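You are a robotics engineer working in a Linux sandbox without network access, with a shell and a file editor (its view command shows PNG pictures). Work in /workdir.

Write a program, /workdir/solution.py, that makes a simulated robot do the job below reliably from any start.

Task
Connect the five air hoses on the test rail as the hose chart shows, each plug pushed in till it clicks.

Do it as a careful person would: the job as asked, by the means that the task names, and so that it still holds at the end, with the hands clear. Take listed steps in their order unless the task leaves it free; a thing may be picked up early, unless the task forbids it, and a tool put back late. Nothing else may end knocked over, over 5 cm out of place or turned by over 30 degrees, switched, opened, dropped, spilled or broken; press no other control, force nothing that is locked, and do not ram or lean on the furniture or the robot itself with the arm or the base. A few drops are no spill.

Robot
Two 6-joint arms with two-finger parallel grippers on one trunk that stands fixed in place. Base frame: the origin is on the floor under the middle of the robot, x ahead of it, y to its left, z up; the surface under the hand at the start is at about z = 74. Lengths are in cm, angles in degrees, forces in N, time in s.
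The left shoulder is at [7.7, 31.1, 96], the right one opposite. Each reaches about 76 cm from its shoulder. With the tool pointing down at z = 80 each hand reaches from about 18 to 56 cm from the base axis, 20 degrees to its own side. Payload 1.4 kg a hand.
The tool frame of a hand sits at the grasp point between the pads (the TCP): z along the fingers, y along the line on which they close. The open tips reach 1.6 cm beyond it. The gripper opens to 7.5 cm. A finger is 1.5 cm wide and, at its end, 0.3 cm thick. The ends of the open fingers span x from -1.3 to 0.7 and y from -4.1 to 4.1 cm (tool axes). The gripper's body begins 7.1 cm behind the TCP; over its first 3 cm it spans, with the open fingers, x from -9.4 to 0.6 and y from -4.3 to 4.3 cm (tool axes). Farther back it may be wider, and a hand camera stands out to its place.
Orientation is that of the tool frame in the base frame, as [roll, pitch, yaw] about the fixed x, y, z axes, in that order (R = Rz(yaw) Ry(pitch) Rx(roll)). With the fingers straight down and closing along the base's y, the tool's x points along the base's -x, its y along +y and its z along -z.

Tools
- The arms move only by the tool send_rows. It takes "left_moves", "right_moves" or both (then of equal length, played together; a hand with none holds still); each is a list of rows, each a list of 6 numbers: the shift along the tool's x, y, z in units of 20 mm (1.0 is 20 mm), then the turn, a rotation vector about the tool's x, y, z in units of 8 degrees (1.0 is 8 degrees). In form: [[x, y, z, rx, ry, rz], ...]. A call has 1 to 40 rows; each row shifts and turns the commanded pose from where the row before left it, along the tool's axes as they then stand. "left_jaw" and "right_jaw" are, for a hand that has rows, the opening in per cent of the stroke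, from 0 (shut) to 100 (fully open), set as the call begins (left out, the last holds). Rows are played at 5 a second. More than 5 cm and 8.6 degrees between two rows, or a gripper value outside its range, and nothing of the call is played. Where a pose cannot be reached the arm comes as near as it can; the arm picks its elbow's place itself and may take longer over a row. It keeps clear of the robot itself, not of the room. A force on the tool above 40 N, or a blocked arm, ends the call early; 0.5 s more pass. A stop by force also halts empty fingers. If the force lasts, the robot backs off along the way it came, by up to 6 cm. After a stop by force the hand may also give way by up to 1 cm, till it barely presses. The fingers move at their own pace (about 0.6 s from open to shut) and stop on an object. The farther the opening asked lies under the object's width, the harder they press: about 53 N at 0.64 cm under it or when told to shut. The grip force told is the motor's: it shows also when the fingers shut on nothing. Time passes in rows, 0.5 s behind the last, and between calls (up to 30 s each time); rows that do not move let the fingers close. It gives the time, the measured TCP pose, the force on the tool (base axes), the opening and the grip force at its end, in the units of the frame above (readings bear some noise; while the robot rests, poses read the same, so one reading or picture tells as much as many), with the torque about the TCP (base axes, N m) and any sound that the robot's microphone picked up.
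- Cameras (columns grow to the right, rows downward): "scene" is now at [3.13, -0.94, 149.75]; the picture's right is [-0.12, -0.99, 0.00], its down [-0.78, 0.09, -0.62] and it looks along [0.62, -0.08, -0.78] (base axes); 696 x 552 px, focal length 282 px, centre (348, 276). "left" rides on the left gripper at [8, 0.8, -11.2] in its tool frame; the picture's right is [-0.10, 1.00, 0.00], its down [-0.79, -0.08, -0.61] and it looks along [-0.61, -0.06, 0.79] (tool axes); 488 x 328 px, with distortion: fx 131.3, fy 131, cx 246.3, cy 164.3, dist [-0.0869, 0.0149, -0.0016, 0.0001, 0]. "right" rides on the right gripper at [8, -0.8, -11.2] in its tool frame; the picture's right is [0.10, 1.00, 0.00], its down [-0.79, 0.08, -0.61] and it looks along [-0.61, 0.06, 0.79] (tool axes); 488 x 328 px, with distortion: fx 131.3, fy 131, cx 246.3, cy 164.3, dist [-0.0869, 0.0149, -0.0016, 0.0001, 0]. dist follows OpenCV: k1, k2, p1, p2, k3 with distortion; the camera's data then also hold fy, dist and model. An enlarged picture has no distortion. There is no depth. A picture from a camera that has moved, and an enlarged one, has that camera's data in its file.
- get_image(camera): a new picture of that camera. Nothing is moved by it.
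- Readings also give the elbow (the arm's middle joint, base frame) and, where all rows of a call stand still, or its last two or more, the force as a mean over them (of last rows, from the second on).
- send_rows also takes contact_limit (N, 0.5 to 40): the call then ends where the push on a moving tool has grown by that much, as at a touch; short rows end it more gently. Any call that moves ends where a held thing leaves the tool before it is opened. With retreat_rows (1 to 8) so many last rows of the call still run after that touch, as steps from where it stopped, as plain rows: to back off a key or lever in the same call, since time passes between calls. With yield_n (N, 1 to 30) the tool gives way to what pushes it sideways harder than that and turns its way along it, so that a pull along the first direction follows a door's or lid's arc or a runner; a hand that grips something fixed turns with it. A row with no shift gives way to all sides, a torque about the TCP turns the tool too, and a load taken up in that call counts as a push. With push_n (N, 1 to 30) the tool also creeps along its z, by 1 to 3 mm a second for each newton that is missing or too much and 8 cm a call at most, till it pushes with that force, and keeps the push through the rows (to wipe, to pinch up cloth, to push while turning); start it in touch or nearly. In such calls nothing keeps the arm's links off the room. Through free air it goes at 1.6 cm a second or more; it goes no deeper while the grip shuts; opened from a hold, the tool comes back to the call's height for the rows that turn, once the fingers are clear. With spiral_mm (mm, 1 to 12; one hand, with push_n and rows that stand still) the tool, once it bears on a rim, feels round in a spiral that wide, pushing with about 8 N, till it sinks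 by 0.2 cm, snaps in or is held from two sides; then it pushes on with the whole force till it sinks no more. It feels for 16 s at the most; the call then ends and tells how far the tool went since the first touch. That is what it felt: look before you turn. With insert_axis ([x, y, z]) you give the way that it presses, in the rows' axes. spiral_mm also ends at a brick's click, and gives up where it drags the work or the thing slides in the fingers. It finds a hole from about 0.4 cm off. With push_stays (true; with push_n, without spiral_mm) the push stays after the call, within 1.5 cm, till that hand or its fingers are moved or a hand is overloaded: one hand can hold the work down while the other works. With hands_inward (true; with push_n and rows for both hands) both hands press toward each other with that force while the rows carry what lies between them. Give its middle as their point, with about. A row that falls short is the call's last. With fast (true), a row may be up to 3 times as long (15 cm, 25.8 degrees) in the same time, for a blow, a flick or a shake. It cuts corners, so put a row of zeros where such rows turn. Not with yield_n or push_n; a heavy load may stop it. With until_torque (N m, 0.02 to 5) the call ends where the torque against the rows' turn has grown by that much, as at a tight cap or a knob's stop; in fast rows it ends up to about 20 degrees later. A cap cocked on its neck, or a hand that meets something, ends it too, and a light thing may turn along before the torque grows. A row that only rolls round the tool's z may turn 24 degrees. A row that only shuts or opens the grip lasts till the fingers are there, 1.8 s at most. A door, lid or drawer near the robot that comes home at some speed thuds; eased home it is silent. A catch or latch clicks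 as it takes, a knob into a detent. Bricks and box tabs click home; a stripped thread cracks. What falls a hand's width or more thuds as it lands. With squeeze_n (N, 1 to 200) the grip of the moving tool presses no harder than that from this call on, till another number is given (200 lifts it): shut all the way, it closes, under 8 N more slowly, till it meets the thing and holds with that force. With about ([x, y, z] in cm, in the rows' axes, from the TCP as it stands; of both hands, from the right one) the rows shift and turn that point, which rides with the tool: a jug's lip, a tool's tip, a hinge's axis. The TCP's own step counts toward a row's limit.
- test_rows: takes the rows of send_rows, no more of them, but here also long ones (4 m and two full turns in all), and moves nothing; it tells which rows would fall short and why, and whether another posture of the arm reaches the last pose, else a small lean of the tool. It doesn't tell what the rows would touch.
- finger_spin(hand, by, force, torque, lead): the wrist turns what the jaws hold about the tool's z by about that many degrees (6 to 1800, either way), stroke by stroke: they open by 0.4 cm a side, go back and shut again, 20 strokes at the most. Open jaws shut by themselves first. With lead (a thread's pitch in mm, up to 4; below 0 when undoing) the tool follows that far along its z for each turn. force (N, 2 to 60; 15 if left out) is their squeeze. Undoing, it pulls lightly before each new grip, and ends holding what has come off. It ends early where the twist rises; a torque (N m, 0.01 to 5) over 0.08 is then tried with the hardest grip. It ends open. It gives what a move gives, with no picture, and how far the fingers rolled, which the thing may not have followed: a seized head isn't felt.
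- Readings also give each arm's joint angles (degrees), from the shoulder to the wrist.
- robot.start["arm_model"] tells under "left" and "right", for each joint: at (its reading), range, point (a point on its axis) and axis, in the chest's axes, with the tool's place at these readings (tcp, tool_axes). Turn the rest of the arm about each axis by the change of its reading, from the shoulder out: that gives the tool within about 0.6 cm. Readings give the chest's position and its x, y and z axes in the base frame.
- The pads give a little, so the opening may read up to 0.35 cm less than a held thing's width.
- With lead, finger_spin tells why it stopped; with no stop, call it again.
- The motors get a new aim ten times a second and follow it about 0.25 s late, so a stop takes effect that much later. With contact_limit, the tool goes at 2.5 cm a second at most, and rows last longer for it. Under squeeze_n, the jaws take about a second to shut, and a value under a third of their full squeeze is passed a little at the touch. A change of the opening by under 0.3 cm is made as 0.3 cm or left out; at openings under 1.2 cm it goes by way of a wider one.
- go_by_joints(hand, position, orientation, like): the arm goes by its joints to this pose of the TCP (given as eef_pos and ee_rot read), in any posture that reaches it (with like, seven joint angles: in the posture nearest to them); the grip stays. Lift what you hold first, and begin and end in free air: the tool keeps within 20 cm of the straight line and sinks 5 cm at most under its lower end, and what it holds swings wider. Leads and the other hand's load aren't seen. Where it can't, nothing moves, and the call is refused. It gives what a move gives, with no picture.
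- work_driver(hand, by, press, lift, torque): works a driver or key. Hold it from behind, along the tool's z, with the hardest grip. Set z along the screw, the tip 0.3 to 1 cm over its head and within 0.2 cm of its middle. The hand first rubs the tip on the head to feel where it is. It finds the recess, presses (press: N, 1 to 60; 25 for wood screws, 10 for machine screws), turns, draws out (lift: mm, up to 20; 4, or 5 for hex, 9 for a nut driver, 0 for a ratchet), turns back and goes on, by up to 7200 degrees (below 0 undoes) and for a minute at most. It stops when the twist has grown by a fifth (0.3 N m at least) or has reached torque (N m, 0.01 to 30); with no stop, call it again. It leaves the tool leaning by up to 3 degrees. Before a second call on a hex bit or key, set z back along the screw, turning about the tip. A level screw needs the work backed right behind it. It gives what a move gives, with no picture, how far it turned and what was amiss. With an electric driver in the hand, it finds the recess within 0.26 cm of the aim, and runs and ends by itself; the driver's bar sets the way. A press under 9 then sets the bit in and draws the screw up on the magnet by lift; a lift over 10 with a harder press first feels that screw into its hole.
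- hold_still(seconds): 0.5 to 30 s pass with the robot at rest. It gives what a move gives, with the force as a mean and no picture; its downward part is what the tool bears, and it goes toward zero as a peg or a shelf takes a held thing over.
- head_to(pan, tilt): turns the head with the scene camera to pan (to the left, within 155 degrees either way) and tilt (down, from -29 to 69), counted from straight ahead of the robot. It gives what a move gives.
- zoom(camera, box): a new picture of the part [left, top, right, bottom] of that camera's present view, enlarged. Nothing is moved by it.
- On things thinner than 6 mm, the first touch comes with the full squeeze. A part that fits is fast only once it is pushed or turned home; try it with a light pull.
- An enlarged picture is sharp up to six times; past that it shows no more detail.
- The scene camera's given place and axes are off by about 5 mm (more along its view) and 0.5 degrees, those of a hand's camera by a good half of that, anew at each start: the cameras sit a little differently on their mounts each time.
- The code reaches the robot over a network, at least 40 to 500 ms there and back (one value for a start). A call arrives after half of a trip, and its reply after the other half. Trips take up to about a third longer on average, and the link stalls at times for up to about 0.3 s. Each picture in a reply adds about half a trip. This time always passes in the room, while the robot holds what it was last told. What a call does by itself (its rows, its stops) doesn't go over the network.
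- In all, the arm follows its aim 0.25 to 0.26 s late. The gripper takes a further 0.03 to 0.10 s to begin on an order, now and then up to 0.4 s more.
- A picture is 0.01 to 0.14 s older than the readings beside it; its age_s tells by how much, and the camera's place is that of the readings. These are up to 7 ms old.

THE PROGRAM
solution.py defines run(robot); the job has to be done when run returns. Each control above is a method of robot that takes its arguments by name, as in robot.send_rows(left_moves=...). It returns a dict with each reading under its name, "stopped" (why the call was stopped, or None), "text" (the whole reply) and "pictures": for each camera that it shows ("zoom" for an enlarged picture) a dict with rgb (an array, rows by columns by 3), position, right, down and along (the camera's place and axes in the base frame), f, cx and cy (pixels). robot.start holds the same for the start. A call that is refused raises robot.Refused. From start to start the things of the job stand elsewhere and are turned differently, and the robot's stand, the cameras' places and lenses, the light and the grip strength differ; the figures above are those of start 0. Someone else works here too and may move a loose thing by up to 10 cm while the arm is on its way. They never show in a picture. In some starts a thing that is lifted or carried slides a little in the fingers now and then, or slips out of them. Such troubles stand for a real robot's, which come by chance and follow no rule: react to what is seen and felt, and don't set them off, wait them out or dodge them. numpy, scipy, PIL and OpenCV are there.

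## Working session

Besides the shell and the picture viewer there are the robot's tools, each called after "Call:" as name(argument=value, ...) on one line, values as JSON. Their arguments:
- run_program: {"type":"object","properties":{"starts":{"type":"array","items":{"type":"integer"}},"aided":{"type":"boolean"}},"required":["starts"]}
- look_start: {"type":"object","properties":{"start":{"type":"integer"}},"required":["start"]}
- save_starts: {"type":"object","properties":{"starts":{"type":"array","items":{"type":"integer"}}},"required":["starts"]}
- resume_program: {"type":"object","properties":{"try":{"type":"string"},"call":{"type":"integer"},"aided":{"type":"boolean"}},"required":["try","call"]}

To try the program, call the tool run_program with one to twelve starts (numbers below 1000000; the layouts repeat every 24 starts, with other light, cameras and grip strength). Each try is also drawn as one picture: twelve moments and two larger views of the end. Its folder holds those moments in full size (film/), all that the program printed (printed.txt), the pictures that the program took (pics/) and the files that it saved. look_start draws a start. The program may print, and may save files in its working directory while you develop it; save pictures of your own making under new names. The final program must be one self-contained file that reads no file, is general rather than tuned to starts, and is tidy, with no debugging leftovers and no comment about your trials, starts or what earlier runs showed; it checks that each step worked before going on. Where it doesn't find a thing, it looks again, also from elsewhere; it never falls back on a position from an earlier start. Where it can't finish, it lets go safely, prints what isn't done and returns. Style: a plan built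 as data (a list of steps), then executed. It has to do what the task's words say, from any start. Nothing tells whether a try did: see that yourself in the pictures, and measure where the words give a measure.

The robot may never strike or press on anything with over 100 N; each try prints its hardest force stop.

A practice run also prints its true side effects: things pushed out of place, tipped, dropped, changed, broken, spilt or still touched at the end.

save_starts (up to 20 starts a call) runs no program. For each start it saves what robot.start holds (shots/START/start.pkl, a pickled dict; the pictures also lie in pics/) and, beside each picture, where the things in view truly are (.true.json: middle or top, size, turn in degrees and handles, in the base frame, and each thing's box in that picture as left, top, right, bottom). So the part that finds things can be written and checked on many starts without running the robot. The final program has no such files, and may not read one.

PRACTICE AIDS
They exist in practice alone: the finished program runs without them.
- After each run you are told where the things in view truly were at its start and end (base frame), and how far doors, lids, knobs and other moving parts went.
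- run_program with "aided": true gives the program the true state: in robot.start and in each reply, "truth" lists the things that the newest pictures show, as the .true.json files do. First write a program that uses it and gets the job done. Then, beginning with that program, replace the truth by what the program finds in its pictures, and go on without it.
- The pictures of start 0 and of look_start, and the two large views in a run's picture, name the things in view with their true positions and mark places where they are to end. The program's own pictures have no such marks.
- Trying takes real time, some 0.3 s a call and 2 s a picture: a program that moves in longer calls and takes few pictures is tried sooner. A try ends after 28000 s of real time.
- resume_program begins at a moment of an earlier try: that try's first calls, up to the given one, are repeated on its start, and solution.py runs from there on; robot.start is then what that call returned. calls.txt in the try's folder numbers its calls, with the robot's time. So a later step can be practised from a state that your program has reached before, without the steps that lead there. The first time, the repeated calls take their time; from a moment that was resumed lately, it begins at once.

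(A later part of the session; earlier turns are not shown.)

Call:
run_program(starts=[100,101,102,104,107,108,109,110,113,114,116,117])

```text
start 100: the program ran to its end; ended at 816 s after 408 calls; force stops 0; side effects: none; picture: runs/043_start100/film.png
truly, at the start (base frame, cm): red air hose middle [35.7, -25.9, 74.5]; red plug middle [33.8, -16.7, 74.8], turned -12.0 degrees; red plug middle [41.2, -18.3, 74.8], turned -12.0 degrees; yellow air hose middle [69.6, 42.0, 74.5]; yellow plug middle [70.8, 32.7, 74.8], turned 163.0 degrees; yellow plug middle [63.5, 34.9, 74.8], turned 163.0 degrees; green air hose middle [41.1, 40.0, 74.5]; green plug middle [47.7, 33.3, 74.8], turned -159.0 degrees; green plug middle [40.6, 30.5, 74.8], turned -159.0 degrees; white air hose middle [60.9, -38.2, 74.5]; white plug middle [56.1, -30.2, 74.8], turned 7.0 degrees; white plug middle [63.6, -29.2, 74.8], turned 7.0 degrees; blue air hose middle [32.9, -7.0, 74.5]; blue plug middle [39.5, -0.3, 74.8], turned -68.0 degrees; blue plug middle [42.3, -7.3, 74.8], turned -68.0 degrees
truly, at the end (base frame, cm): red air hose middle [39.7, 16.4, 77.5]; red plug middle [48.1, 21.3, 78.5], turned -90.0 degrees; red plug middle [48.1, 11.3, 78.5], turned -90.0 degrees; yellow air hose middle [39.7, 12.3, 77.6]; yellow plug middle [48.1, 17.1, 78.5], turned -90.0 degrees; yellow plug middle [48.1, 7.1, 78.5], turned -90.0 degrees; green air hose middle [40.0, -4.3, 78.0]; green plug middle [48.1, 2.9, 78.5], turned -89.0 degrees; green plug middle [48.1, -11.3, 78.5], turned -91.0 degrees; white air hose middle [40.0, -8.5, 77.8]; white plug middle [48.1, -1.3, 78.5], turned -89.0 degrees; white plug middle [48.1, -15.5, 78.5], turned -91.0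 degrees; blue air hose middle [40.3, -13.5, 77.6]; blue plug middle [48.1, -5.6, 78.5], turned -88.0 degrees; blue plug middle [48.1, -21.3, 78.5], turned -91.0 degrees
All five hoses are connected.

start 101: the program ran to its end; ended at 957 s after 417 calls; force stops 0; side effects: none; picture: runs/043_start101/film.png
truly, at the start (base frame, cm): red air hose middle [46.1, -26.7, 74.8]; red plug middle [38.6, -21.3, 74.8], turned 33.0 degrees; red plug middle [45.0, -17.2, 74.8], turned 33.0 degrees; yellow air hose middle [60.5, 35.6, 74.5]; yellow plug middle [68.2, 30.2, 74.8], turned -149.0 degrees; yellow plug middle [61.8, 26.3, 74.8], turned -149.0 degrees; green air hose middle [56.4, 42.6, 74.7]; green plug middle [54.1, 33.7, 74.9], turned 142.0 degrees; green plug middle [48.5, 37.6, 74.8], turned 146.0 degrees; white air hose middle [62.2, -40.5, 74.5]; white plug middle [60.0, -31.3, 74.8], turned -10.0 degrees; white plug middle [67.4, -32.6, 74.8], turned -10.0 degrees; blue air hose middle [32.5, 9.6, 74.5]; blue plug middle [41.8, 8.1, 74.8], turned -124.0 degrees; blue plug middle [37.6, 1.7, 74.8], turned -124.0 degrees
truly, at the end (base frame, cm): red air hose middle [39.7, 16.6, 77.9]; red plug middle [48.2, 21.3, 78.5], turned -90.0 degrees; red plug middle [48.1, 11.3, 78.5], turned -90.0 degrees; yellow air hose middle [39.7, 12.0, 78.0]; yellow plug middle [48.2, 17.1, 78.5], turned -90.0 degrees; yellow plug middle [48.2, 7.1, 78.5], turned -90.0 degrees; green air hose middle [40.0, -4.4, 77.8]; green plug middle [48.1, 2.8, 78.5], turned -88.0 degrees; green plug middle [48.1, -11.3, 78.5], turned -91.0 degrees; white air hose middle [40.1, -8.5, 77.7]; white plug middle [48.1, -1.3, 78.5], turned -90.0 degrees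; white plug middle [48.1, -15.5, 78.5], turned -91.0 degrees; blue air hose middle [40.3, -13.2, 77.6]; blue plug middle [48.1, -5.6, 78.5], turned -89.0 degrees; blue plug middle [48.1, -21.3, 78.5], turned -92.0 degrees
All five hoses are connected.

start 102: the program ran to its end; ended at 1055 s after 507 calls; force stops 0; side effects: none; picture: runs/043_start102/film.png
truly, at the start (base frame, cm): red air hose middle [36.1, -41.3, 74.5]; red plug middle [36.0, -31.8, 74.8], turned -24.0 degrees; red plug middle [43.0, -34.9, 74.8], turned -23.0 degrees; yellow air hose middle [65.9, 37.7, 74.5]; yellow plug middle [72.4, 30.9, 74.8], turned -160.0 degrees; yellow plug middle [65.3, 28.3, 74.8], turned -160.0 degrees; green air hose middle [37.0, 26.7, 74.5]; green plug middle [43.4, 19.8, 74.8], turned -160.0 degrees; green plug middle [36.2, 17.3, 74.8], turned -160.0 degrees; white air hose middle [64.8, -43.8, 74.5]; white plug middle [61.0, -35.2, 74.8], turned 1.0 degrees; blue air hose middle [37.8, 2.1, 74.5]; blue plug middle [46.6, 5.3, 74.8], turned -95.0 degrees; blue plug middle [46.0, -2.2, 74.8], turned -95.0 degrees
truly, at the end (base frame, cm): red air hose middle [39.8, 16.2, 77.4]; red plug middle [48.2, 21.3, 78.5], turned -90.0 degrees; red plug middle [48.2, 11.3, 78.5], turned -90.0 degrees; yellow air hose middle [39.7, 12.1, 77.7]; yellow plug middle [48.2, 17.1, 78.5], turned -90.0 degrees; yellow plug middle [48.1, 7.1, 78.5], turned -90.0 degrees; green air hose middle [40.0, -4.4, 77.7]; green plug middle [48.1, 2.9, 78.5], turned -90.0 degrees; green plug middle [48.1, -11.3, 78.5], turned -91.0 degrees; white air hose middle [40.1, -8.6, 77.5]; white plug middle [48.1, -1.3, 78.5], turned -89.0 degrees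; white plug middle [48.1, -15.5, 78.5], turned -91.0 degrees; blue air hose middle [40.3, -13.3, 77.4]; blue plug middle [48.1, -5.6, 78.5], turned -88.0 degrees; blue plug middle [48.1, -21.3, 78.5], turned -92.0 degrees
plug_first red UP A: the plug sits badly in the fingers
All five hoses are connected.

start 104: the program ran to its end; ended at 961 s after 439 calls; force stops 0; side effects: none; picture: runs/043_start104/film.png
truly, at the start (base frame, cm): red air hose middle [37.4, -33.5, 74.5]; red plug middle [34.4, -24.6, 74.8], turned -5.0 degrees; red plug middle [41.9, -25.3, 74.8], turned -5.0 degrees; yellow air hose middle [59.1, 41.7, 74.5]; yellow plug middle [66.4, 35.8, 74.8], turned -153.0 degrees; yellow plug middle [59.6, 32.3, 74.8], turned -153.0 degrees; green air hose middle [50.2, 35.8, 74.5]; green plug middle [48.6, 26.6, 74.8], turned 146.0 degrees; green plug middle [42.2, 30.8, 74.8], turned 146.0 degrees; white plug middle [69.8, -19.6, 74.8], turned -22.0 degrees; blue air hose middle [36.7, 7.8, 74.5]; blue plug middle [45.3, 11.6, 74.8], turned -90.0 degrees; blue plug middle [45.3, 4.0, 74.8], turned -90.0 degrees
truly, at the end (base frame, cm): red air hose middle [39.7, 16.4, 77.6]; red plug middle [48.2, 21.3, 78.5], turned -90.0 degrees; red plug middle [48.1, 11.3, 78.5], turned -90.0 degrees; yellow air hose middle [39.7, 12.1, 77.8]; yellow plug middle [48.2, 17.1, 78.5], turned -90.0 degrees; yellow plug middle [48.2, 7.1, 78.5], turned -90.0 degrees; green air hose middle [40.0, -4.3, 77.8]; green plug middle [48.1, 2.9, 78.5], turned -89.0 degrees; green plug middle [48.1, -11.3, 78.5], turned -90.0 degrees; white air hose middle [40.0, -8.6, 77.6]; white plug middle [48.1, -1.4, 78.5], turned -89.0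 degrees; white plug middle [48.1, -15.5, 78.5], turned -91.0 degrees; blue air hose middle [40.3, -13.4, 77.5]; blue plug middle [48.1, -5.6, 78.5], turned -89.0 degrees; blue plug middle [48.1, -21.3, 78.5], turned -91.0 degrees
All five hoses are connected.

start 107: the program ran to its end; ended at 844 s after 415 calls; force stops 0; side effects: none; picture: runs/043_start107/film.png
truly, at the start (base frame, cm): red air hose middle [34.1, -39.1, 74.5]; red plug middle [35.6, -29.9, 74.8], turned -33.0 degrees; red plug middle [42.0, -34.0, 74.8], turned -33.0 degrees; yellow air hose middle [64.5, 32.8, 74.5]; yellow plug middle [67.2, 23.8, 74.8], turned 173.0 degrees; green air hose middle [46.1, 32.2, 74.5]; green plug middle [44.0, 23.0, 74.8], turned 144.0 degrees; green plug middle [37.9, 27.5, 74.8], turned 144.0 degrees; white air hose middle [62.2, -40.5, 74.5]; white plug middle [58.3, -31.9, 74.8], turned 1.0 degrees; white plug middle [65.9, -31.8, 74.8], turned 1.0 degrees; blue air hose middle [32.6, -4.5, 74.5]; blue plug middle [38.3, 3.0, 74.8], turned -62.0 degrees; blue plug middle [41.9, -3.7, 74.8], turned -62.0 degrees
truly, at the end (base frame, cm): red air hose middle [39.7, 16.3, 77.7]; red plug middle [48.2, 21.3, 78.5], turned -90.0 degrees; red plug middle [48.2, 11.3, 78.5], turned -90.0 degrees; yellow air hose middle [39.7, 12.2, 77.9]; yellow plug middle [48.2, 17.1, 78.5], turned -90.0 degrees; yellow plug middle [48.1, 7.1, 78.5], turned -90.0 degrees; green air hose middle [40.0, -4.3, 78.1]; green plug middle [48.1, 2.9, 78.5], turned -90.0 degrees; green plug middle [48.1, -11.3, 78.5], turned -91.0 degrees; white air hose middle [40.0, -8.5, 77.9]; white plug middle [48.1, -1.3, 78.5], turned -89.0 degrees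; white plug middle [48.1, -15.5, 78.5], turned -91.0 degrees; blue air hose middle [40.3, -13.4, 77.7]; blue plug middle [48.1, -5.6, 78.5], turned -89.0 degrees; blue plug middle [48.1, -21.3, 78.5], turned -91.0 degrees
All five hoses are connected.

start 108: the program ran to its end; ended at 1081 s after 463 calls; force stops 0; side effects: none; picture: runs/043_start108/film.png
truly, at the start (base frame, cm): red air hose middle [49.3, -46.8, 74.5]; red plug middle [44.9, -38.5, 74.8], turned 4.0 degrees; red plug middle [52.5, -38.0, 74.8], turned 4.0 degrees; yellow air hose middle [64.2, 37.4, 74.5]; yellow plug middle [69.3, 29.4, 74.8], turned -171.0 degrees; yellow plug middle [61.8, 28.3, 74.8], turned -171.0 degrees; green air hose middle [39.8, 21.9, 74.5]; green plug middle [43.9, 13.4, 74.8], turned -177.0 degrees; green plug middle [36.4, 13.0, 74.8], turned -177.0 degrees; white air hose middle [69.5, -39.4, 74.5]; blue air hose middle [34.3, -5.8, 74.5]; blue plug middle [41.2, 0.6, 74.8], turned -71.0 degrees; blue plug middle [43.6, -6.6, 74.8], turned -71.0 degrees
truly, at the end (base frame, cm): red air hose middle [39.7, 11.3, 77.7]; red plug middle [48.2, 16.3, 78.5], turned -90.0 degrees; red plug middle [48.2, 6.3, 78.5], turned -90.0 degrees; yellow air hose middle [39.7, 7.1, 78.2]; yellow plug middle [48.2, 12.1, 78.5], turned -90.0 degrees; yellow plug middle [48.1, 2.1, 78.5], turned -90.0 degrees; green air hose middle [40.0, -9.3, 77.7]; green plug middle [48.1, -2.2, 78.4], turned -89.0 degrees; green plug middle [48.1, -16.3, 78.5], turned -91.0 degrees; white air hose middle [40.0, -13.5, 77.7]; white plug middle [48.1, -6.3, 78.5], turned -89.0 degrees; white plug middle [48.1, -20.5, 78.5], turned -91.0 degrees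; blue air hose middle [40.3, -18.4, 77.6]; blue plug middle [48.1, -10.6, 78.5], turned -89.0 degrees; blue plug middle [48.1, -26.3, 78.5], turned -91.0 degrees
All five hoses are connected.

start 109: the program ran to its end; ended at 933 s after 452 calls; force stops 0; side effects: none; picture: runs/043_start109/film.png
truly, at the start (base frame, cm): red air hose middle [39.2, -30.4, 74.5]; red plug middle [38.8, -21.0, 74.8], turned -21.0 degrees; red plug middle [45.9, -23.8, 74.8], turned -21.0 degrees; yellow air hose middle [65.3, 30.3, 74.5]; yellow plug middle [68.2, 21.3, 74.8], turned 174.0 degrees; yellow plug middle [60.6, 22.1, 74.8], turned 174.0 degrees; green air hose middle [38.5, 28.1, 74.5]; green plug middle [41.3, 19.2, 74.8], turned 174.0 degrees; green plug middle [33.8, 20.0, 74.8], turned 174.0 degrees; white air hose middle [65.0, -47.9, 74.5]; white plug middle [61.4, -39.2, 74.8], turned -1.0 degrees; white plug middle [69.0, -39.4, 74.8], turned -1.0 degrees; blue air hose middle [33.2, -8.3, 74.5]; blue plug middle [42.3, -6.1, 74.8], turned -101.0 degrees; blue plug middle [40.9, -13.6, 74.8], turned -101.0 degrees
truly, at the end (base frame, cm): red air hose middle [40.1, 11.4, 76.5]; red plug middle [48.2, 16.3, 78.5], turned -90.0 degrees; red plug middle [48.2, 6.3, 78.5], turned -90.0 degrees; yellow air hose middle [39.8, 7.3, 77.4]; yellow plug middle [48.2, 12.1, 78.5], turned -90.0 degrees; yellow plug middle [48.1, 2.1, 78.5], turned -90.0 degrees; green air hose middle [40.0, -9.3, 77.9]; green plug middle [48.1, -2.2, 78.5], turned -90.0 degrees; green plug middle [48.1, -16.3, 78.5], turned -91.0 degrees; white air hose middle [40.0, -13.3, 77.7]; white plug middle [48.1, -6.3, 78.5], turned -90.0 degrees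; white plug middle [48.1, -20.5, 78.5], turned -92.0 degrees; blue air hose middle [40.3, -18.4, 77.6]; blue plug middle [48.1, -10.5, 78.5], turned -89.0 degrees; blue plug middle [48.1, -26.3, 78.5], turned -91.0 degrees
All five hoses are connected.

start 110: the program ran to its end; ended at 1240 s after 653 calls; force stops 0; side effects: none; picture: runs/043_start110/film.png
truly, at the start (base frame, cm): red air hose middle [48.1, -41.7, 74.5]; red plug middle [40.3, -36.5, 74.8], turned 32.0 degrees; red plug middle [46.7, -32.4, 74.8], turned 33.0 degrees; yellow air hose middle [67.0, 38.4, 74.5]; yellow plug middle [69.0, 29.2, 74.8], turned 168.0 degrees; yellow plug middle [61.5, 30.8, 74.8], turned 168.0 degrees; green air hose middle [44.8, 33.2, 74.5]; green plug middle [45.8, 23.9, 74.8], turned 163.0 degrees; green plug middle [38.6, 26.1, 74.8], turned 163.0 degrees; white air hose middle [64.6, -38.0, 74.5]; white plug middle [65.6, -28.6, 74.8], turned 18.0 degrees; blue air hose middle [33.9, -10.8, 74.5]; blue plug middle [43.0, -8.3, 74.8], turned -99.0 degrees; blue plug middle [41.8, -15.8, 74.8], turned -99.0 degrees
truly, at the end (base frame, cm): red air hose middle [39.7, 11.4, 77.7]; red plug middle [48.2, 16.3, 78.5], turned -90.0 degrees; red plug middle [48.1, 6.3, 78.5], turned -90.0 degrees; yellow air hose middle [39.7, 7.2, 77.9]; yellow plug middle [48.2, 12.1, 78.5], turned -90.0 degrees; yellow plug middle [48.1, 2.1, 78.5], turned -90.0 degrees; green air hose middle [39.9, -9.2, 78.0]; green plug middle [48.1, -2.1, 78.5], turned -89.0 degrees; green plug middle [48.1, -16.2, 78.5], turned -93.0 degrees; white air hose middle [39.6, -19.8, 77.9]; white plug middle [48.1, -20.5, 78.5], turned -91.0 degrees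; white plug middle [39.8, -10.2, 75.3], turned -3.0 degrees; blue air hose middle [40.4, -18.5, 77.0]; blue plug middle [48.1, -10.6, 78.4], turned -89.0 degrees; blue plug middle [48.0, -26.3, 78.5], turned -92.0 degrees
plug_second white OUT D: the plug is not where it was
plug_second white OUT D: the plug is not where it was
plug_second white OUT D: the fingers did not close on it
plug_second white OUT D: the plug sits badly in the fingers
plug_second white OUT D: the plug is not where it was
plug_second white OUT D: the plug is not where it was
plug_second white OUT D: the fingers did not close on it
plug_second white OUT D: the plug is not where it was
plug_second white OUT D: the plug is not where it was
plug_second white OUT D: the plug is not where it was
plug_second white OUT D: the fingers did not close on it
plug_second white OUT D: the plug is not where it was
Not done: white in D

start 113: the program ran to its end; ended at 838 s after 413 calls; force stops 0; side effects: none; picture: runs/043_start113/film.png
truly, at the start (base frame, cm): red air hose middle [44.4, -40.8, 74.5]; red plug middle [43.8, -31.4, 74.8], turned -21.0 degrees; red plug middle [51.0, -34.1, 74.8], turned -21.0 degrees; yellow air hose middle [66.8, 42.4, 74.5]; yellow plug middle [69.7, 33.5, 74.8], turned 174.0 degrees; yellow plug middle [62.1, 34.2, 74.8], turned 175.0 degrees; green air hose middle [38.8, 35.3, 74.5]; green plug middle [43.3, 27.1, 74.8], turned -174.0 degrees; green plug middle [35.8, 26.3, 74.8], turned -174.0 degrees; white air hose middle [68.7, -37.3, 74.5]; white plug middle [68.4, -27.9, 74.8], turned -21.0 degrees; white plug middle [75.4, -30.7, 74.8], turned -21.0 degrees; blue air hose middle [36.0, 11.8, 74.5]; blue plug middle [45.4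, 13.1, 74.8], turned -107.0 degrees; blue plug middle [43.2, 5.8, 74.8], turned -107.0 degrees
truly, at the end (base frame, cm): red air hose middle [39.7, 16.4, 77.6]; red plug middle [48.2, 21.3, 78.5], turned -90.0 degrees; red plug middle [48.1, 11.3, 78.5], turned -90.0 degrees; yellow air hose middle [39.7, 12.3, 77.8]; yellow plug middle [48.2, 17.1, 78.5], turned -90.0 degrees; yellow plug middle [48.2, 7.1, 78.5], turned -90.0 degrees; green air hose middle [40.0, -4.3, 77.8]; green plug middle [48.1, 2.9, 78.5], turned -90.0 degrees; green plug middle [48.1, -11.3, 78.5], turned -91.0 degrees; white air hose middle [40.0, -8.6, 77.7]; white plug middle [48.1, -1.4, 78.5], turned -89.0 degrees; white plug middle [48.1, -15.5, 78.5], turned -91.0 degrees; blue air hose middle [40.3, -13.4, 77.6]; blue plug middle [48.1, -5.6, 78.5], turned -89.0 degrees; blue plug middle [48.1, -21.3, 78.5], turned -91.0 degrees
All five hoses are connected.

start 114: the program ran to its end; ended at 959 s after 405 calls; force stops 0; side effects: none; picture: runs/043_start114/film.png
truly, at the start (base frame, cm): red air hose middle [43.0, -29.3, 74.5]; red plug middle [35.9, -23.1, 74.8], turned 26.0 degrees; red plug middle [42.7, -19.9, 74.8], turned 26.0 degrees; yellow air hose middle [67.5, 35.3, 74.5]; yellow plug middle [74.9, 29.5, 74.8], turned -152.0 degrees; yellow plug middle [68.2, 25.9, 74.8], turned -152.0 degrees; green air hose middle [44.6, 38.0, 74.5]; green plug middle [51.2, 31.2, 74.8], turned -159.0 degrees; green plug middle [44.1, 28.5, 74.8], turned -159.0 degrees; white air hose middle [65.2, -42.6, 74.5]; white plug middle [60.7, -34.4, 74.8], turned 5.0 degrees; white plug middle [68.2, -33.7, 74.8], turned 5.0 degrees; blue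 air hose middle [36.8, -12.2, 74.5]; blue plug middle [43.1, -5.2, 74.8], turned -67.0 degrees; blue plug middle [46.1, -12.2, 74.8], turned -67.0 degrees
truly, at the end (base frame, cm): red air hose middle [39.7, 16.4, 77.6]; red plug middle [48.2, 21.3, 78.5], turned -90.0 degrees; red plug middle [48.2, 11.3, 78.5], turned -90.0 degrees; yellow air hose middle [39.7, 12.2, 77.8]; yellow plug middle [48.2, 17.1, 78.5], turned -90.0 degrees; yellow plug middle [48.2, 7.1, 78.5], turned -90.0 degrees; green air hose middle [40.0, -4.3, 78.0]; green plug middle [48.1, 2.9, 78.5], turned -89.0 degrees; green plug middle [48.1, -11.3, 78.5], turned -90.0 degrees; white air hose middle [40.0, -8.6, 77.8]; white plug middle [48.1, -1.4, 78.5], turned -89.0 degrees; white plug middle [48.1, -15.5, 78.5], turned -91.0 degrees; blue air hose middle [40.3, -13.4, 77.7]; blue plug middle [48.1, -5.6, 78.5], turned -89.0 degrees; blue plug middle [48.1, -21.3, 78.5], turned -91.0 degrees
All five hoses are connected.

start 116: the program ran to its end; ended at 1103 s after 456 calls; force stops 0; side effects: none; picture: runs/043_start116/film.png
truly, at the start (base frame, cm): red air hose middle [39.9, -39.1, 74.5]; red plug middle [35.3, -30.9, 74.8], turned 6.0 degrees; red plug middle [42.8, -30.1, 74.8], turned 6.0 degrees; yellow air hose middle [65.9, 35.3, 74.5]; yellow plug middle [72.5, 28.6, 74.8], turned -159.0 degrees; yellow plug middle [66.2, 26.1, 74.9], turned -154.0 degrees; green air hose middle [62.8, 32.7, 74.7]; green plug middle [54.6, 28.5, 74.9], turned 141.0 degrees; white air hose middle [66.8, -40.1, 74.5]; white plug middle [62.0, -32.0, 74.8], turned 7.0 degrees; white plug middle [69.5, -31.1, 74.8], turned 7.0 degrees; blue air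 hose middle [35.3, -9.5, 74.5]; blue plug middle [42.5, -3.5, 74.8], turned -74.0 degrees; blue plug middle [44.6, -10.8, 74.8], turned -74.0 degrees
truly, at the end (base frame, cm): red air hose middle [39.7, 16.4, 77.6]; red plug middle [48.1, 21.3, 78.5], turned -90.0 degrees; red plug middle [48.1, 11.3, 78.5], turned -90.0 degrees; yellow air hose middle [39.7, 12.2, 77.8]; yellow plug middle [48.1, 17.1, 78.5], turned -90.0 degrees; yellow plug middle [48.2, 7.1, 78.5], turned -90.0 degrees; green air hose middle [40.0, -4.4, 77.8]; green plug middle [48.1, 2.9, 78.5], turned -90.0 degrees; green plug middle [48.1, -11.3, 78.5], turned -90.0 degrees; white air hose middle [40.1, -8.5, 77.6]; white plug middle [48.1, -1.3, 78.5], turned -90.0 degrees; white plug middle [48.1, -15.5, 78.5], turned -91.0 degrees; blue air hose middle [40.4, -13.4, 77.4]; blue plug middle [48.1, -5.5, 78.5], turned -89.0 degrees; blue plug middle [48.1, -21.3, 78.5], turned -91.0 degrees
All five hoses are connected.

start 117: the program ran to its end; ended at 925 s after 439 calls; force stops 0; side effects: none; picture: runs/043_start117/film.png
truly, at the start (base frame, cm): red air hose middle [35.5, -29.4, 74.5]; red plug middle [33.9, -20.1, 74.8], turned -14.0 degrees; red plug middle [41.2, -21.9, 74.8], turned -14.0 degrees; yellow air hose middle [65.9, 31.1, 74.5]; green air hose middle [34.9, 31.8, 74.5]; green plug middle [42.9, 26.7, 74.8], turned -146.0 degrees; green plug middle [36.5, 22.4, 74.8], turned -146.0 degrees; white air hose middle [54.8, -39.1, 74.5]; white plug middle [50.4, -30.8, 74.8], turned 5.0 degrees; white plug middle [58.0, -30.2, 74.8], turned 5.0 degrees; blue air hose middle [35.2, -10.9, 74.5]; blue plug middle [42.8, -5.4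, 74.8], turned -79.0 degrees; blue plug middle [44.3, -12.9, 74.8], turned -78.0 degrees
truly, at the end (base frame, cm): red air hose middle [39.7, 16.4, 77.7]; red plug middle [48.1, 21.3, 78.5], turned -90.0 degrees; red plug middle [48.1, 11.3, 78.5], turned -90.0 degrees; yellow air hose middle [39.7, 12.2, 78.0]; yellow plug middle [48.1, 17.1, 78.5], turned -90.0 degrees; yellow plug middle [48.1, 7.1, 78.5], turned -90.0 degrees; green air hose middle [40.0, -4.3, 77.8]; green plug middle [48.1, 2.9, 78.5], turned -89.0 degrees; green plug middle [48.1, -11.3, 78.5], turned -91.0 degrees; white air hose middle [40.0, -8.5, 77.6]; white plug middle [48.1, -1.3, 78.5], turned -90.0 degrees; white plug middle [48.1, -15.5, 78.5], turned -91.0 degrees; blue air hose middle [40.3, -13.4, 77.5]; blue plug middle [48.1, -5.5, 78.5], turned -89.0 degrees; blue plug middle [48.1, -21.3, 78.5], turned -91.0 degrees
All five hoses are connected.
```

```bash
cd /workdir; md5sum solution.py dev/final_1431.py; ls runs | tail -15; ls runs/043_start110 runs/043_start110/film; cat runs/043_start110/printed.txt; wc -l dev/*.py | tail -60
```

```text
cab39ff73f3ad979b946219cadb7a331  solution.py
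cab39ff73f3ad979b946219cadb7a331  dev/final_1431.py
042_start88
042_start91
042_start94
043_start100
043_start101
043_start102
043_start104
043_start107
043_start108
043_start109
043_start110
043_start113
043_start114
043_start116
043_start117
runs/043_start110:
calls.txt
film
film.png
pics
printed.txt
solution.py

runs/043_start110/film:
00_0s.png
01_32s.png
02_85s.png
03_119s.png
04_199s.png
05_283s.png
06_443s.png
07_612s.png
08_766s.png
09_899s.png
10_1111s.png
11_1240s.png
plug_second white OUT D: the plug is not where it was
plug_second white OUT D: the plug is not where it was
plug_second white OUT D: the fingers did not close on it
plug_second white OUT D: the plug sits badly in the fingers
plug_second white OUT D: the plug is not where it was
plug_second white OUT D: the plug is not where it was
plug_second white OUT D: the fingers did not close on it
plug_second white OUT D: the plug is not where it was
plug_second white OUT D: the plug is not where it was
plug_second white OUT D: the plug is not where it was
plug_second white OUT D: the fingers did not close on it
plug_second white OUT D: the plug is not where it was
Not done: white in D
    10 dev/exp9.py
  1639 dev/final_1431.py
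   139 dev/geo.py
   234 dev/hand.py
   164 dev/hand_v1.py
   314 dev/job.py
   223 dev/job_v1.py
   306 dev/job_v2.py
   168 dev/layout.py
    42 dev/main.py
   194 dev/plan.py
   129 dev/plan_v1.py
   171 dev/plan_v2.py
   195 dev/plug.py
   106 dev/plug_old.py
   129 dev/plug_v2.py
   182 dev/plug_v3.py
   192 dev/plug_v4.py
   199 dev/rail.py
    39 dev/show.py
    15 dev/t_029.py
    38 dev/t_aff.py
    17 dev/t_aim.py
    20 dev/t_air.py
    13 dev/t_ch.py
    24 dev/t_col.py
     8 dev/t_crop.py
    17 dev/t_depth.py
    12 dev/t_elbow.py
    17 dev/t_entry.py
    14 dev/t_fing.py
    15 dev/t_free.py
    43 dev/t_held.py
    11 dev/t_hose.py
    30 dev/t_hose2.py
    14 dev/t_ins.py
    26 dev/t_kink.py
    21 dev/t_lay.py
     9 dev/t_lock.py
    21 dev/t_lying.py
    10 dev/t_m.py
     8 dev/t_maps.py
    15 dev/t_none.py
    17 dev/t_nose.py
    17 dev/t_p2.py
    17 dev/t_pitch.py
    29 dev/t_plan.py
    31 dev/t_plug.py
    15 dev/t_rail.py
     9 dev/t_raw.py
    12 dev/t_reach.py
    11 dev/t_ring.py
    13 dev/t_ring2.py
    14 dev/t_shape.py
    12 dev/t_tab.py
     6 dev/t_touch.py
    16 dev/t_v.py
    10 dev/t_warp.py
    28 dev/t_why.py
  6387 total
```

View /workdir/runs/043_start110/film.png

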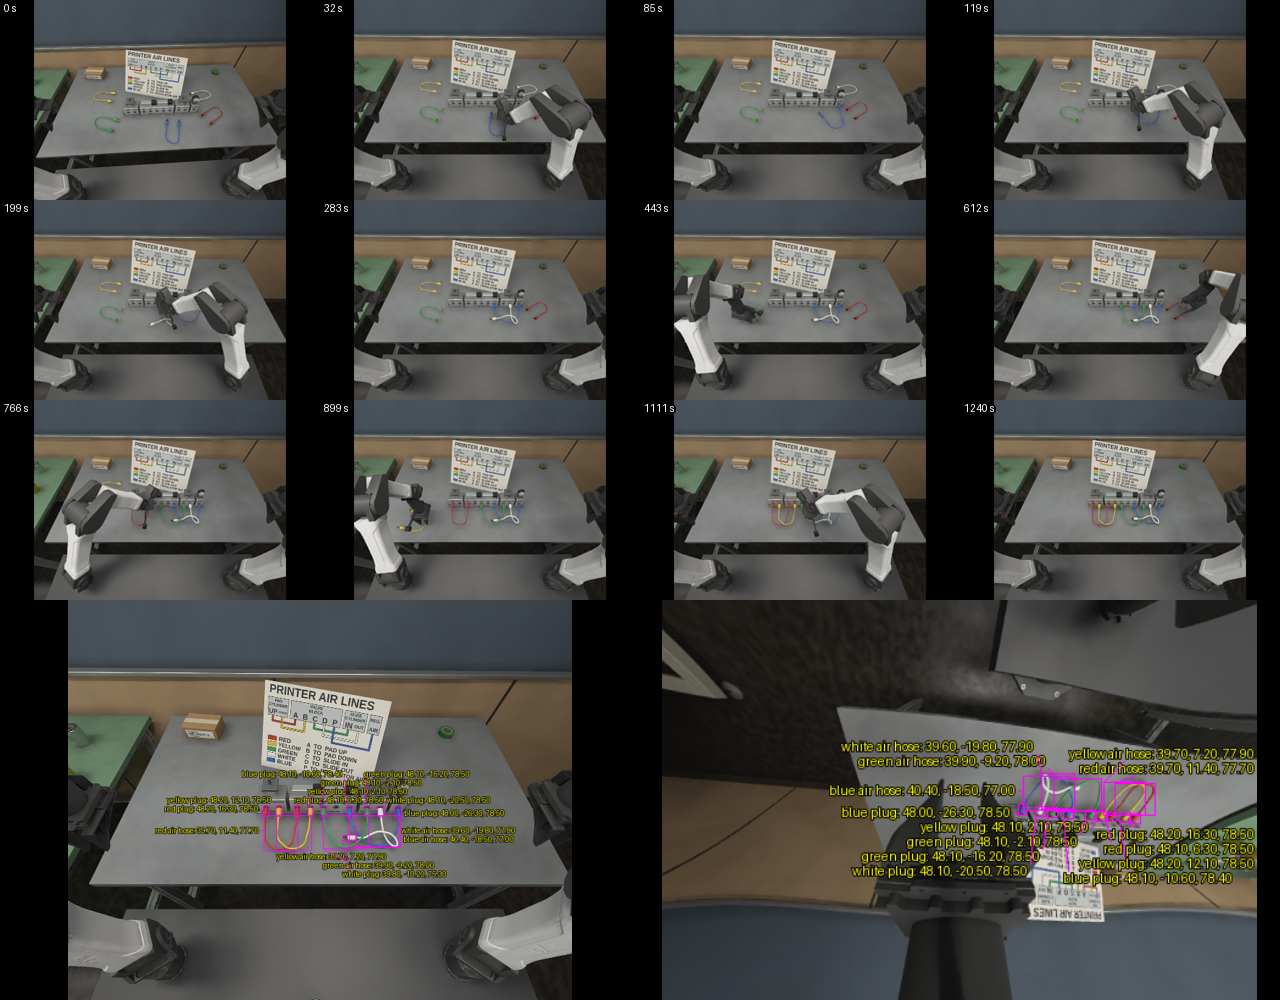

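```bash
cd /workdir; cat dev/job.py
```

```text
SAFE_HEIGHT = 20.0
TABLE_Z = 74.0
HEAD_POSES = [(0, 55), (-18, 50), (18, 50)]
AIMS = np.array([(0.0, 0.0), (0.0, 0.0), (0.0, 0.15), (0.0, -0.2), (0.22, 0.0), (-0.22, 0.0)])
PUSHES = (19.0, 24.0, 29.0)


def has_entered(place):
    """Whether a pin's tip at this place (beside, in front of and above a port) is in the port."""
    return place[1] < -0.08 and np.hypot(place[0], place[2]) < 0.35


class Job:
    """The steps of the job. Each one looks first, checks what it did and raises Trouble where that failed."""

    def __init__(self, robot):
        self.link = Link(robot)
        self.hands = [Hand(self.link, name) for name in ("left", "right")]
        self.table_z = TABLE_Z
        self.rail = self.scene = self.head = None
        self.filled, self.failures = {}, 0

    # Looking

    def clear_view(self, head=HEAD_POSES[0]):
        for hand in self.hands:
            self.park(hand)
        if head != self.head:
            self.link.call("head_to", pan=head[0], tilt=head[1])
            self.head, self.scene = head, self.link.picture("scene")

    def scene_view(self, points):
        """An enlarged view of the head's camera that shows these places."""
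        pixels = self.scene.project(points).reshape(-1, 2)
        middle, half = (pixels.max(0) + pixels.min(0)) / 2, np.maximum(np.ptp(pixels, axis=0) / 2, self.scene.size / 12.0)
        return self.link.zoom("scene", np.r_[np.maximum(middle - half, 0), np.minimum(middle + half, self.scene.size)])

    def face_views(self, rail):
        return [self.scene_view(rail.point(u)) for u in (6.0, 21.3, 36.6)]

    def find_rail(self):
        for head in HEAD_POSES:
            self.clear_view(head)
            rail = Rail.find(self.scene_view([[44, 36, TABLE_Z + 4], [44, -36, TABLE_Z + 4], [64, 0, TABLE_Z + 4]]), TABLE_Z)
            rail = rail and rail.refined(self.face_views(rail))
            if rail:
                self.rail, self.table_z = rail, rail.table_z
                return
        raise Trouble("the rail is not to be seen")

    def calibrate(self, name):
        """Lets a hand look at its own fingers and at the rail's print, to learn where it truly is."""
        hand = next(hand for hand in self.hands if hand.name == name)
        for shift in (0.0, 7.0, -7.0, 14.0):
            hand.move(shifted(parked(hand), [0.0, shift * hand.side, 0.0]), pace=4.0, jaw=100, rest=2)
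            if hand.see_fingers():
                break
        for offset in (12.0, 16.0, 8.0):
            u = PORT_U[-1] / 2 - offset * hand.side
            pose = frame(tool_axes(self.rail.heading, GRIP_TILT - 10), self.rail.point(u, 7.0, 7.0))
            hand.travel(hand.joints_for(shifted(pose, 9.0 * UP), NEUTRAL)[0], pace=4.5)
            hand.move(pose, pace=3.0)
            if hand.see_rail(self.rail, self.rail.point(u), 2.0):
                hand.calibrated = True
                return self.park(hand)
        raise Trouble(f"the {name} hand does not make out the rail")

    def find_hose(self, colour):
        for head in HEAD_POSES:
            self.clear_view(head)
            halves = [[[x, y * side, self.table_z] for x, y in ((21, -3), (21, 52), (85, -3))] for side in (1, -1)]
            layout = Layout([self.scene_view(half) for half in halves], self.rail, self.filled)
            planner = Planner(layout, self.hands, colour, 0.6 * self.failures)
            if planner.plugs or planner.spots:
                return planner
        raise Trouble(f"the {colour} hose is not to be seen")

    def is_touched(self, colour):
        with suppress(Trouble):
            planner = self.find_hose(colour)
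            return planner.layout.read(planner.others, planner.points).min() < 1.6
        return False

    def inspect(self):
        """Looks whether the plugs are still in their ports."""
        self.clear_view()
        empty = {u for _, u, _ in self.rail.open_ports(self.face_views(self.rail))}
        self.filled = {port: colour for port, colour in self.filled.items() if PORTS[port] not in empty}

    # Moving hoses

    def park(self, hand):
        way_out, hand.way_out = hand.way_out, []
        if way_out:
            hand.play_joints(way_out[max(hand.nearest(way_out), 1):], pace=3.0)
        pose = hand.true_pose()
        if np.linalg.norm(difference(parked(hand), pose)[:3]) > 4.0:
            rise = self.table_z + SAFE_HEIGHT - pose[2, 3]
            if rise > 2.0:
                hand.move(shifted(pose, rise * UP), pace=4.0)
            hand.travel(hand.joints_for(parked(hand), NEUTRAL)[0], pace=4.5)

    def approach(self, grasp, stage):
        """Brings the open hand down to this stage of the grasp's ascent."""
        hand = grasp.hand
        hand.travel(grasp.ascent[-1], pace=4.5, jaw=100.0 * grasp.opening / STROKE)
        hand.way_out = grasp.ascent
        hand.play_joints(grasp.ascent[stage:][::-1], pace=3.0)

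    def grip(self, grasp, colour, aside=np.zeros(3)):
        """Takes a plug for pushing it in, and measures how it sits in the fingers.

        The hand comes and goes this far aside, so that it does not catch the loop of another hose above the plug.
        """
        hand = grasp.hand
        self.approach(grasp, 2)
        hand.move(*(shifted(grasp.pose, aside + rise * UP) for rise in RISES[2:0:-1]))
        plug = hand.see_plug(colour, grasp.plug, 2.4, [1.5, 1.5, 1.0, 10.0, 7.0])
        hand.hover(grip_pose(plug.eased()), 2.1, aside)
        try:
            plug = hand.see_plug(colour, plug, 0.8, [0.7, 0.7, 0.5, 4.0, 4.0])
        except Trouble:
            plug = hand.see_plug(colour, plug, 2.4, [1.5, 1.5, 0.6, 10.0, 7.0])
            hand.hover(grip_pose(plug.eased()), 2.1)
        pose = grip_pose(plug.eased())
        hand.set_down(pose, 0.35, 0.33)
        hand.take(plug)
        hand.carry(hand.path_through(shifted(pose, UP), shifted(pose, aside + UP), shifted(pose, aside + 5.0 * UP)), pace=1.5)
        hand.see_held(colour, 0.9, 4.0)
        hand.way_out = []

    def transfer(self, planner, pair, lying=True):
        """Pinches a hose and lays it down elsewhere. Where it is lying on the table, the hand looks at it first."""
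        if pair is None:
            raise Trouble("there is no way to take the hose")
        grasp, placing = pair
        hand = grasp.hand
        self.approach(grasp, 2)
        pose = shifted(grasp.pose, hand.see_hose(planner.colour, planner.points, grasp.pose[:3, 3]) if lying else 0.0)
        hand.hover(pose, 3.0)
        hand.set_down(pose, 0.5 if grasp.plug else 1.1, 1.0)
        hand.close_on(PLUG_WIDTH if grasp.plug else HOSE_WIDTH)
        hand.carry(hand.path_through(shifted(pose, 3.0 * UP)) + grasp.ascent[2:], pace=2.0)
        hand.sag = np.zeros(6)
        hand.carry(hand.route(hand.joints, placing.ascent[-1]), pace=2.5, rest=2)
        hand.way_out = placing.ascent
        hand.carry(placing.ascent[-2:0:-1], pace=1.5)
        with suppress(Stopped):
            hand.move(shifted(placing.pose, 1.2 * UP), pace=1.0)
        slipped = hand.read("opening") < HOSE_WIDTH[0]
        hand.let_go(placing.opening)
        hand.move(shifted(placing.pose, 6.0 * UP), pace=2.0)
        hand.way_out = placing.ascent[3:]
        if slipped:
            raise Trouble("the hose slipped out")

    def hands_for(self, port):
        home = grip_pose(Plug(self.rail.point(PORTS[port], 1.0), self.rail.pose[:3, 0]))
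        return [hand for hand in self.hands
                if hand.reaches(home) is not None and hand.strain(home[:3, 3], self.rail.heading) < 2.4]

    # Plugging in

    def loops_round(self, port):
        """How many connected hoses have one end to each side of a port."""
        left, right = ({colour for other, colour in self.filled.items() if side * (PORTS[other] - PORTS[port]) > 0}
                       for side in (-1, 1))
        return len(left & right)

    def last_crossing(self, first, second):
        """How far from the first port the last other hose is plugged in, on the way to the second."""
        low, high = sorted((PORTS[first], PORTS[second]))
        return max((abs(PORTS[port] - PORTS[first]) for port in self.filled if low < PORTS[port] < high), default=0.0)

    def plug_first(self, colour, *ports):
        """Plugs in one end of a loose hose, so that its other end comes to lie clear of the other hoses' loops."""
        if any(port in self.filled for port in ports):
            return
        port, second = sorted(ports, key=self.loops_round, reverse=True)
        hands, u = self.hands_for(port), PORTS[port]
        side = np.sign(PORTS[second] - u)
        crossing = self.last_crossing(port, second)
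        over, past = u + side * max(crossing - 0.5, 6.0), u - side * np.clip(7.5 - crossing, 0.0, 1.7)
        for moves in range(4):
            planner = self.find_hose(colour)
            wanted = [plug for plug in planner.plugs if planner.side_of(plug) == side]
            grips = planner.grips(list(filter(planner.lies_free, wanted)), hands, 0.3)
            if grips and (moves or self.failures < 2):
                break
            self.transfer(planner, planner.transfer(wanted, hands) or planner.transfer(wanted, self.hands))
        else:
            raise Trouble("the plug does not come to lie within reach")
        hand = grips[0].hand
        self.grip(grips[0], colour)
        hand.carry(grips[0].ascent[2:], pace=2.0)
        above = hand.joints_for(self.at_port(hand, over, 3.0, RISES[-1] - PORT_HEIGHT), NEUTRAL)[0]
        hand.carry(hand.route(hand.joints, above), pace=2.5, rest=2)
        hand.carry(hand.path_through(*(self.at_port(hand, over, 3.0, v) for v in (18.0, 14.0, 10.0, 6.0)),
                                     self.at_port(hand, past, 2.5, 3.0)), pace=1.5)
        self.insert(hand, colour, port)

    def plug_second(self, colour, *ports):
        """Plugs in the free end of a hose whose other end is in its port."""
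        if sum(port in self.filled for port in ports) != 1:
            return
        port, first = sorted(ports, key=lambda port: port in self.filled)
        hands, u = self.hands_for(port), PORTS[port]
        side = np.sign(u - PORTS[first])
        onward = -side * self.rail.pose[:3, 1]
        for moves in range(3):
            planner = self.find_hose(colour)
            if len(planner.plugs) > 1:
                self.inspect()
                if first not in self.filled:
                    raise Trouble("the first plug has come out")
            grips = planner.grips(planner.plugs, hands, -1.0)
            if grips and (moves or self.failures < 2):
                break
            goals = [Plug(self.rail.point(u, out, BODY_RADIUS - PORT_HEIGHT), level(self.rail.heading - side * swing))
                     for out, swing in product((11.0, 13.0), (30.0, 0.0, 55.0))]
            pair = planner.freeing(goals, hands)
            anchor, goal = self.rail.point(PORTS[first], HEX_END), self.rail.point(u + side, 8.0)
            self.transfer(planner, pair or planner.swinging(anchor, goal), lying=bool(pair))
        else:
            raise Trouble("the free plug does not come to lie within reach")
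        hand, gone = grips[0].hand, (grips[0].pose[:3, 3] - self.rail.point(PORTS[first])) @ onward
        self.grip(grips[0], colour, np.clip(self.last_crossing(first, port) + 4.5 - gone, 0.0, 4.0) * onward)
        hand.carry(hand.path_through(shifted(hand.true_pose(), 3.0 * UP), self.at_port(hand, u, 3.0, 4.0)), pace=2.0)
        self.insert(hand, colour, port)

    def at_port(self, hand, u, out, v=0.0):
        """The tool's pose at which the held plug points into the rail, with its tip at this place."""
        return hand.pose_with_tip(frame(self.rail.pose[:3, :3], self.rail.point(u, out, v)))

    def tip_place(self, hand, colour, u, reach=0.3, swing=2.0):
        """Where the held plug's tip is seen: beside the port, out in front of it and above it."""
        hand.see_held(colour, reach, swing)
        if not (hand.see_rail(self.rail, self.rail.point(u, 0.0, 0.5), 3.0) or hand.see_rail(self.rail, self.rail.point(u), 2.0)):
            raise Trouble("the hand does not make out the rail")
        return self.rail.coordinates(apply(hand.true_pose(), hand.held.tip)) - [u, 0.0, 0.0]

    def push(self, hand, u, depth, v, force, angle):
        with suppress(Stopped):
            hand.rock_in(self.at_port(hand, u, -depth, v), self.rail.pose[:3, 0], force, angle)

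    def enter(self, hand, colour, u, beside, above):
        """Steers the pin to this spot of the port's mouth. Tells where it is after a light push."""
        for out, v in ((1.6, 2.1), (2.4, 3.4)):
            hand.settle(self.at_port(hand, u, out, v), 0.9)
            self.tip_place(hand, colour, u, 1.2, 5.0)
            if hand.holds_well():
                break
        else:
            raise Trouble("the plug sits badly in the fingers")
        for _ in range(4):
            hand.settle(self.at_port(hand, u + beside, 0.65, above), 0.7)
            place = self.tip_place(hand, colour, u)
            if np.hypot(place[0] - beside, place[2] - above) < 0.14:
                break
        hand.settle(self.at_port(hand, u + beside, -0.2, above), 0.0)
        self.push(hand, u + beside, 0.3, above, 5.0, 2.0)
        return self.tip_place(hand, colour, u)

    def press_home(self, hand, colour, u):
        """Pushes ever harder until the plug clicks, or else draws it out again. Tells whether it clicked."""
        clicks = self.link.clicks
        for force in PUSHES:
            self.push(hand, u, 0.8, 0.0, force, 6.0)
            if self.link.clicks > clicks:
                return True
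            if self.tip_place(hand, colour, u, 0.6, 5.0)[1] > -0.08:
                return False
        self.push(hand, u, 0.8, 0.0, -14.0, 4.0)
        return False

    def insert(self, hand, colour, port):
        u, jams, stray = PORTS[port], 0, np.array([0.0, -0.08])
        hand.trail += hand.path_through(self.at_port(hand, u, 2.2))
        for aim in AIMS:
            place = self.enter(hand, colour, u, *(aim - stray))
            if not has_entered(place):
                stray = np.clip(stray + 0.6 * np.clip(place[::2] - aim + [0.0, 0.1], -0.3, 0.3), -0.35, 0.35)
            elif self.press_home(hand, colour, u):
                self.filled[port] = colour
                return self.withdraw(hand)
            hand.move(self.at_port(hand, u, 2.2))
            jams += has_entered(place)
            if jams == 2:
                raise Trouble("the plug does not click")
        raise Trouble("the pin does not find the port")

    def withdraw(self, hand):
        hand.trail = []
        hand.play_joints([hand.joints], pace=1.5)
        hand.let_go(2.7)
        hand.move(shifted(hand.true_pose(), 4.0 * UP - 1.5 * self.rail.pose[:3, 0]), pace=1.5)

    def recover(self):
        """Lays back what a hand still holds, and takes the hands out of the way."""
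        for hand in self.hands:
            with suppress(Trouble):
                if hand.trail and hand.read("opening") > HOSE_WIDTH[0]:
                    hand.carry_back()
            with suppress(Trouble):
                hand.let_go(FINGER_OPENING)
            try:
                self.park(hand)
            except Trouble:
                with suppress(Trouble):
                    hand.play([shifted(hand.aim, 8.0 * UP)])
                with suppress(Trouble):
                    hand.jump(parked(hand))
```

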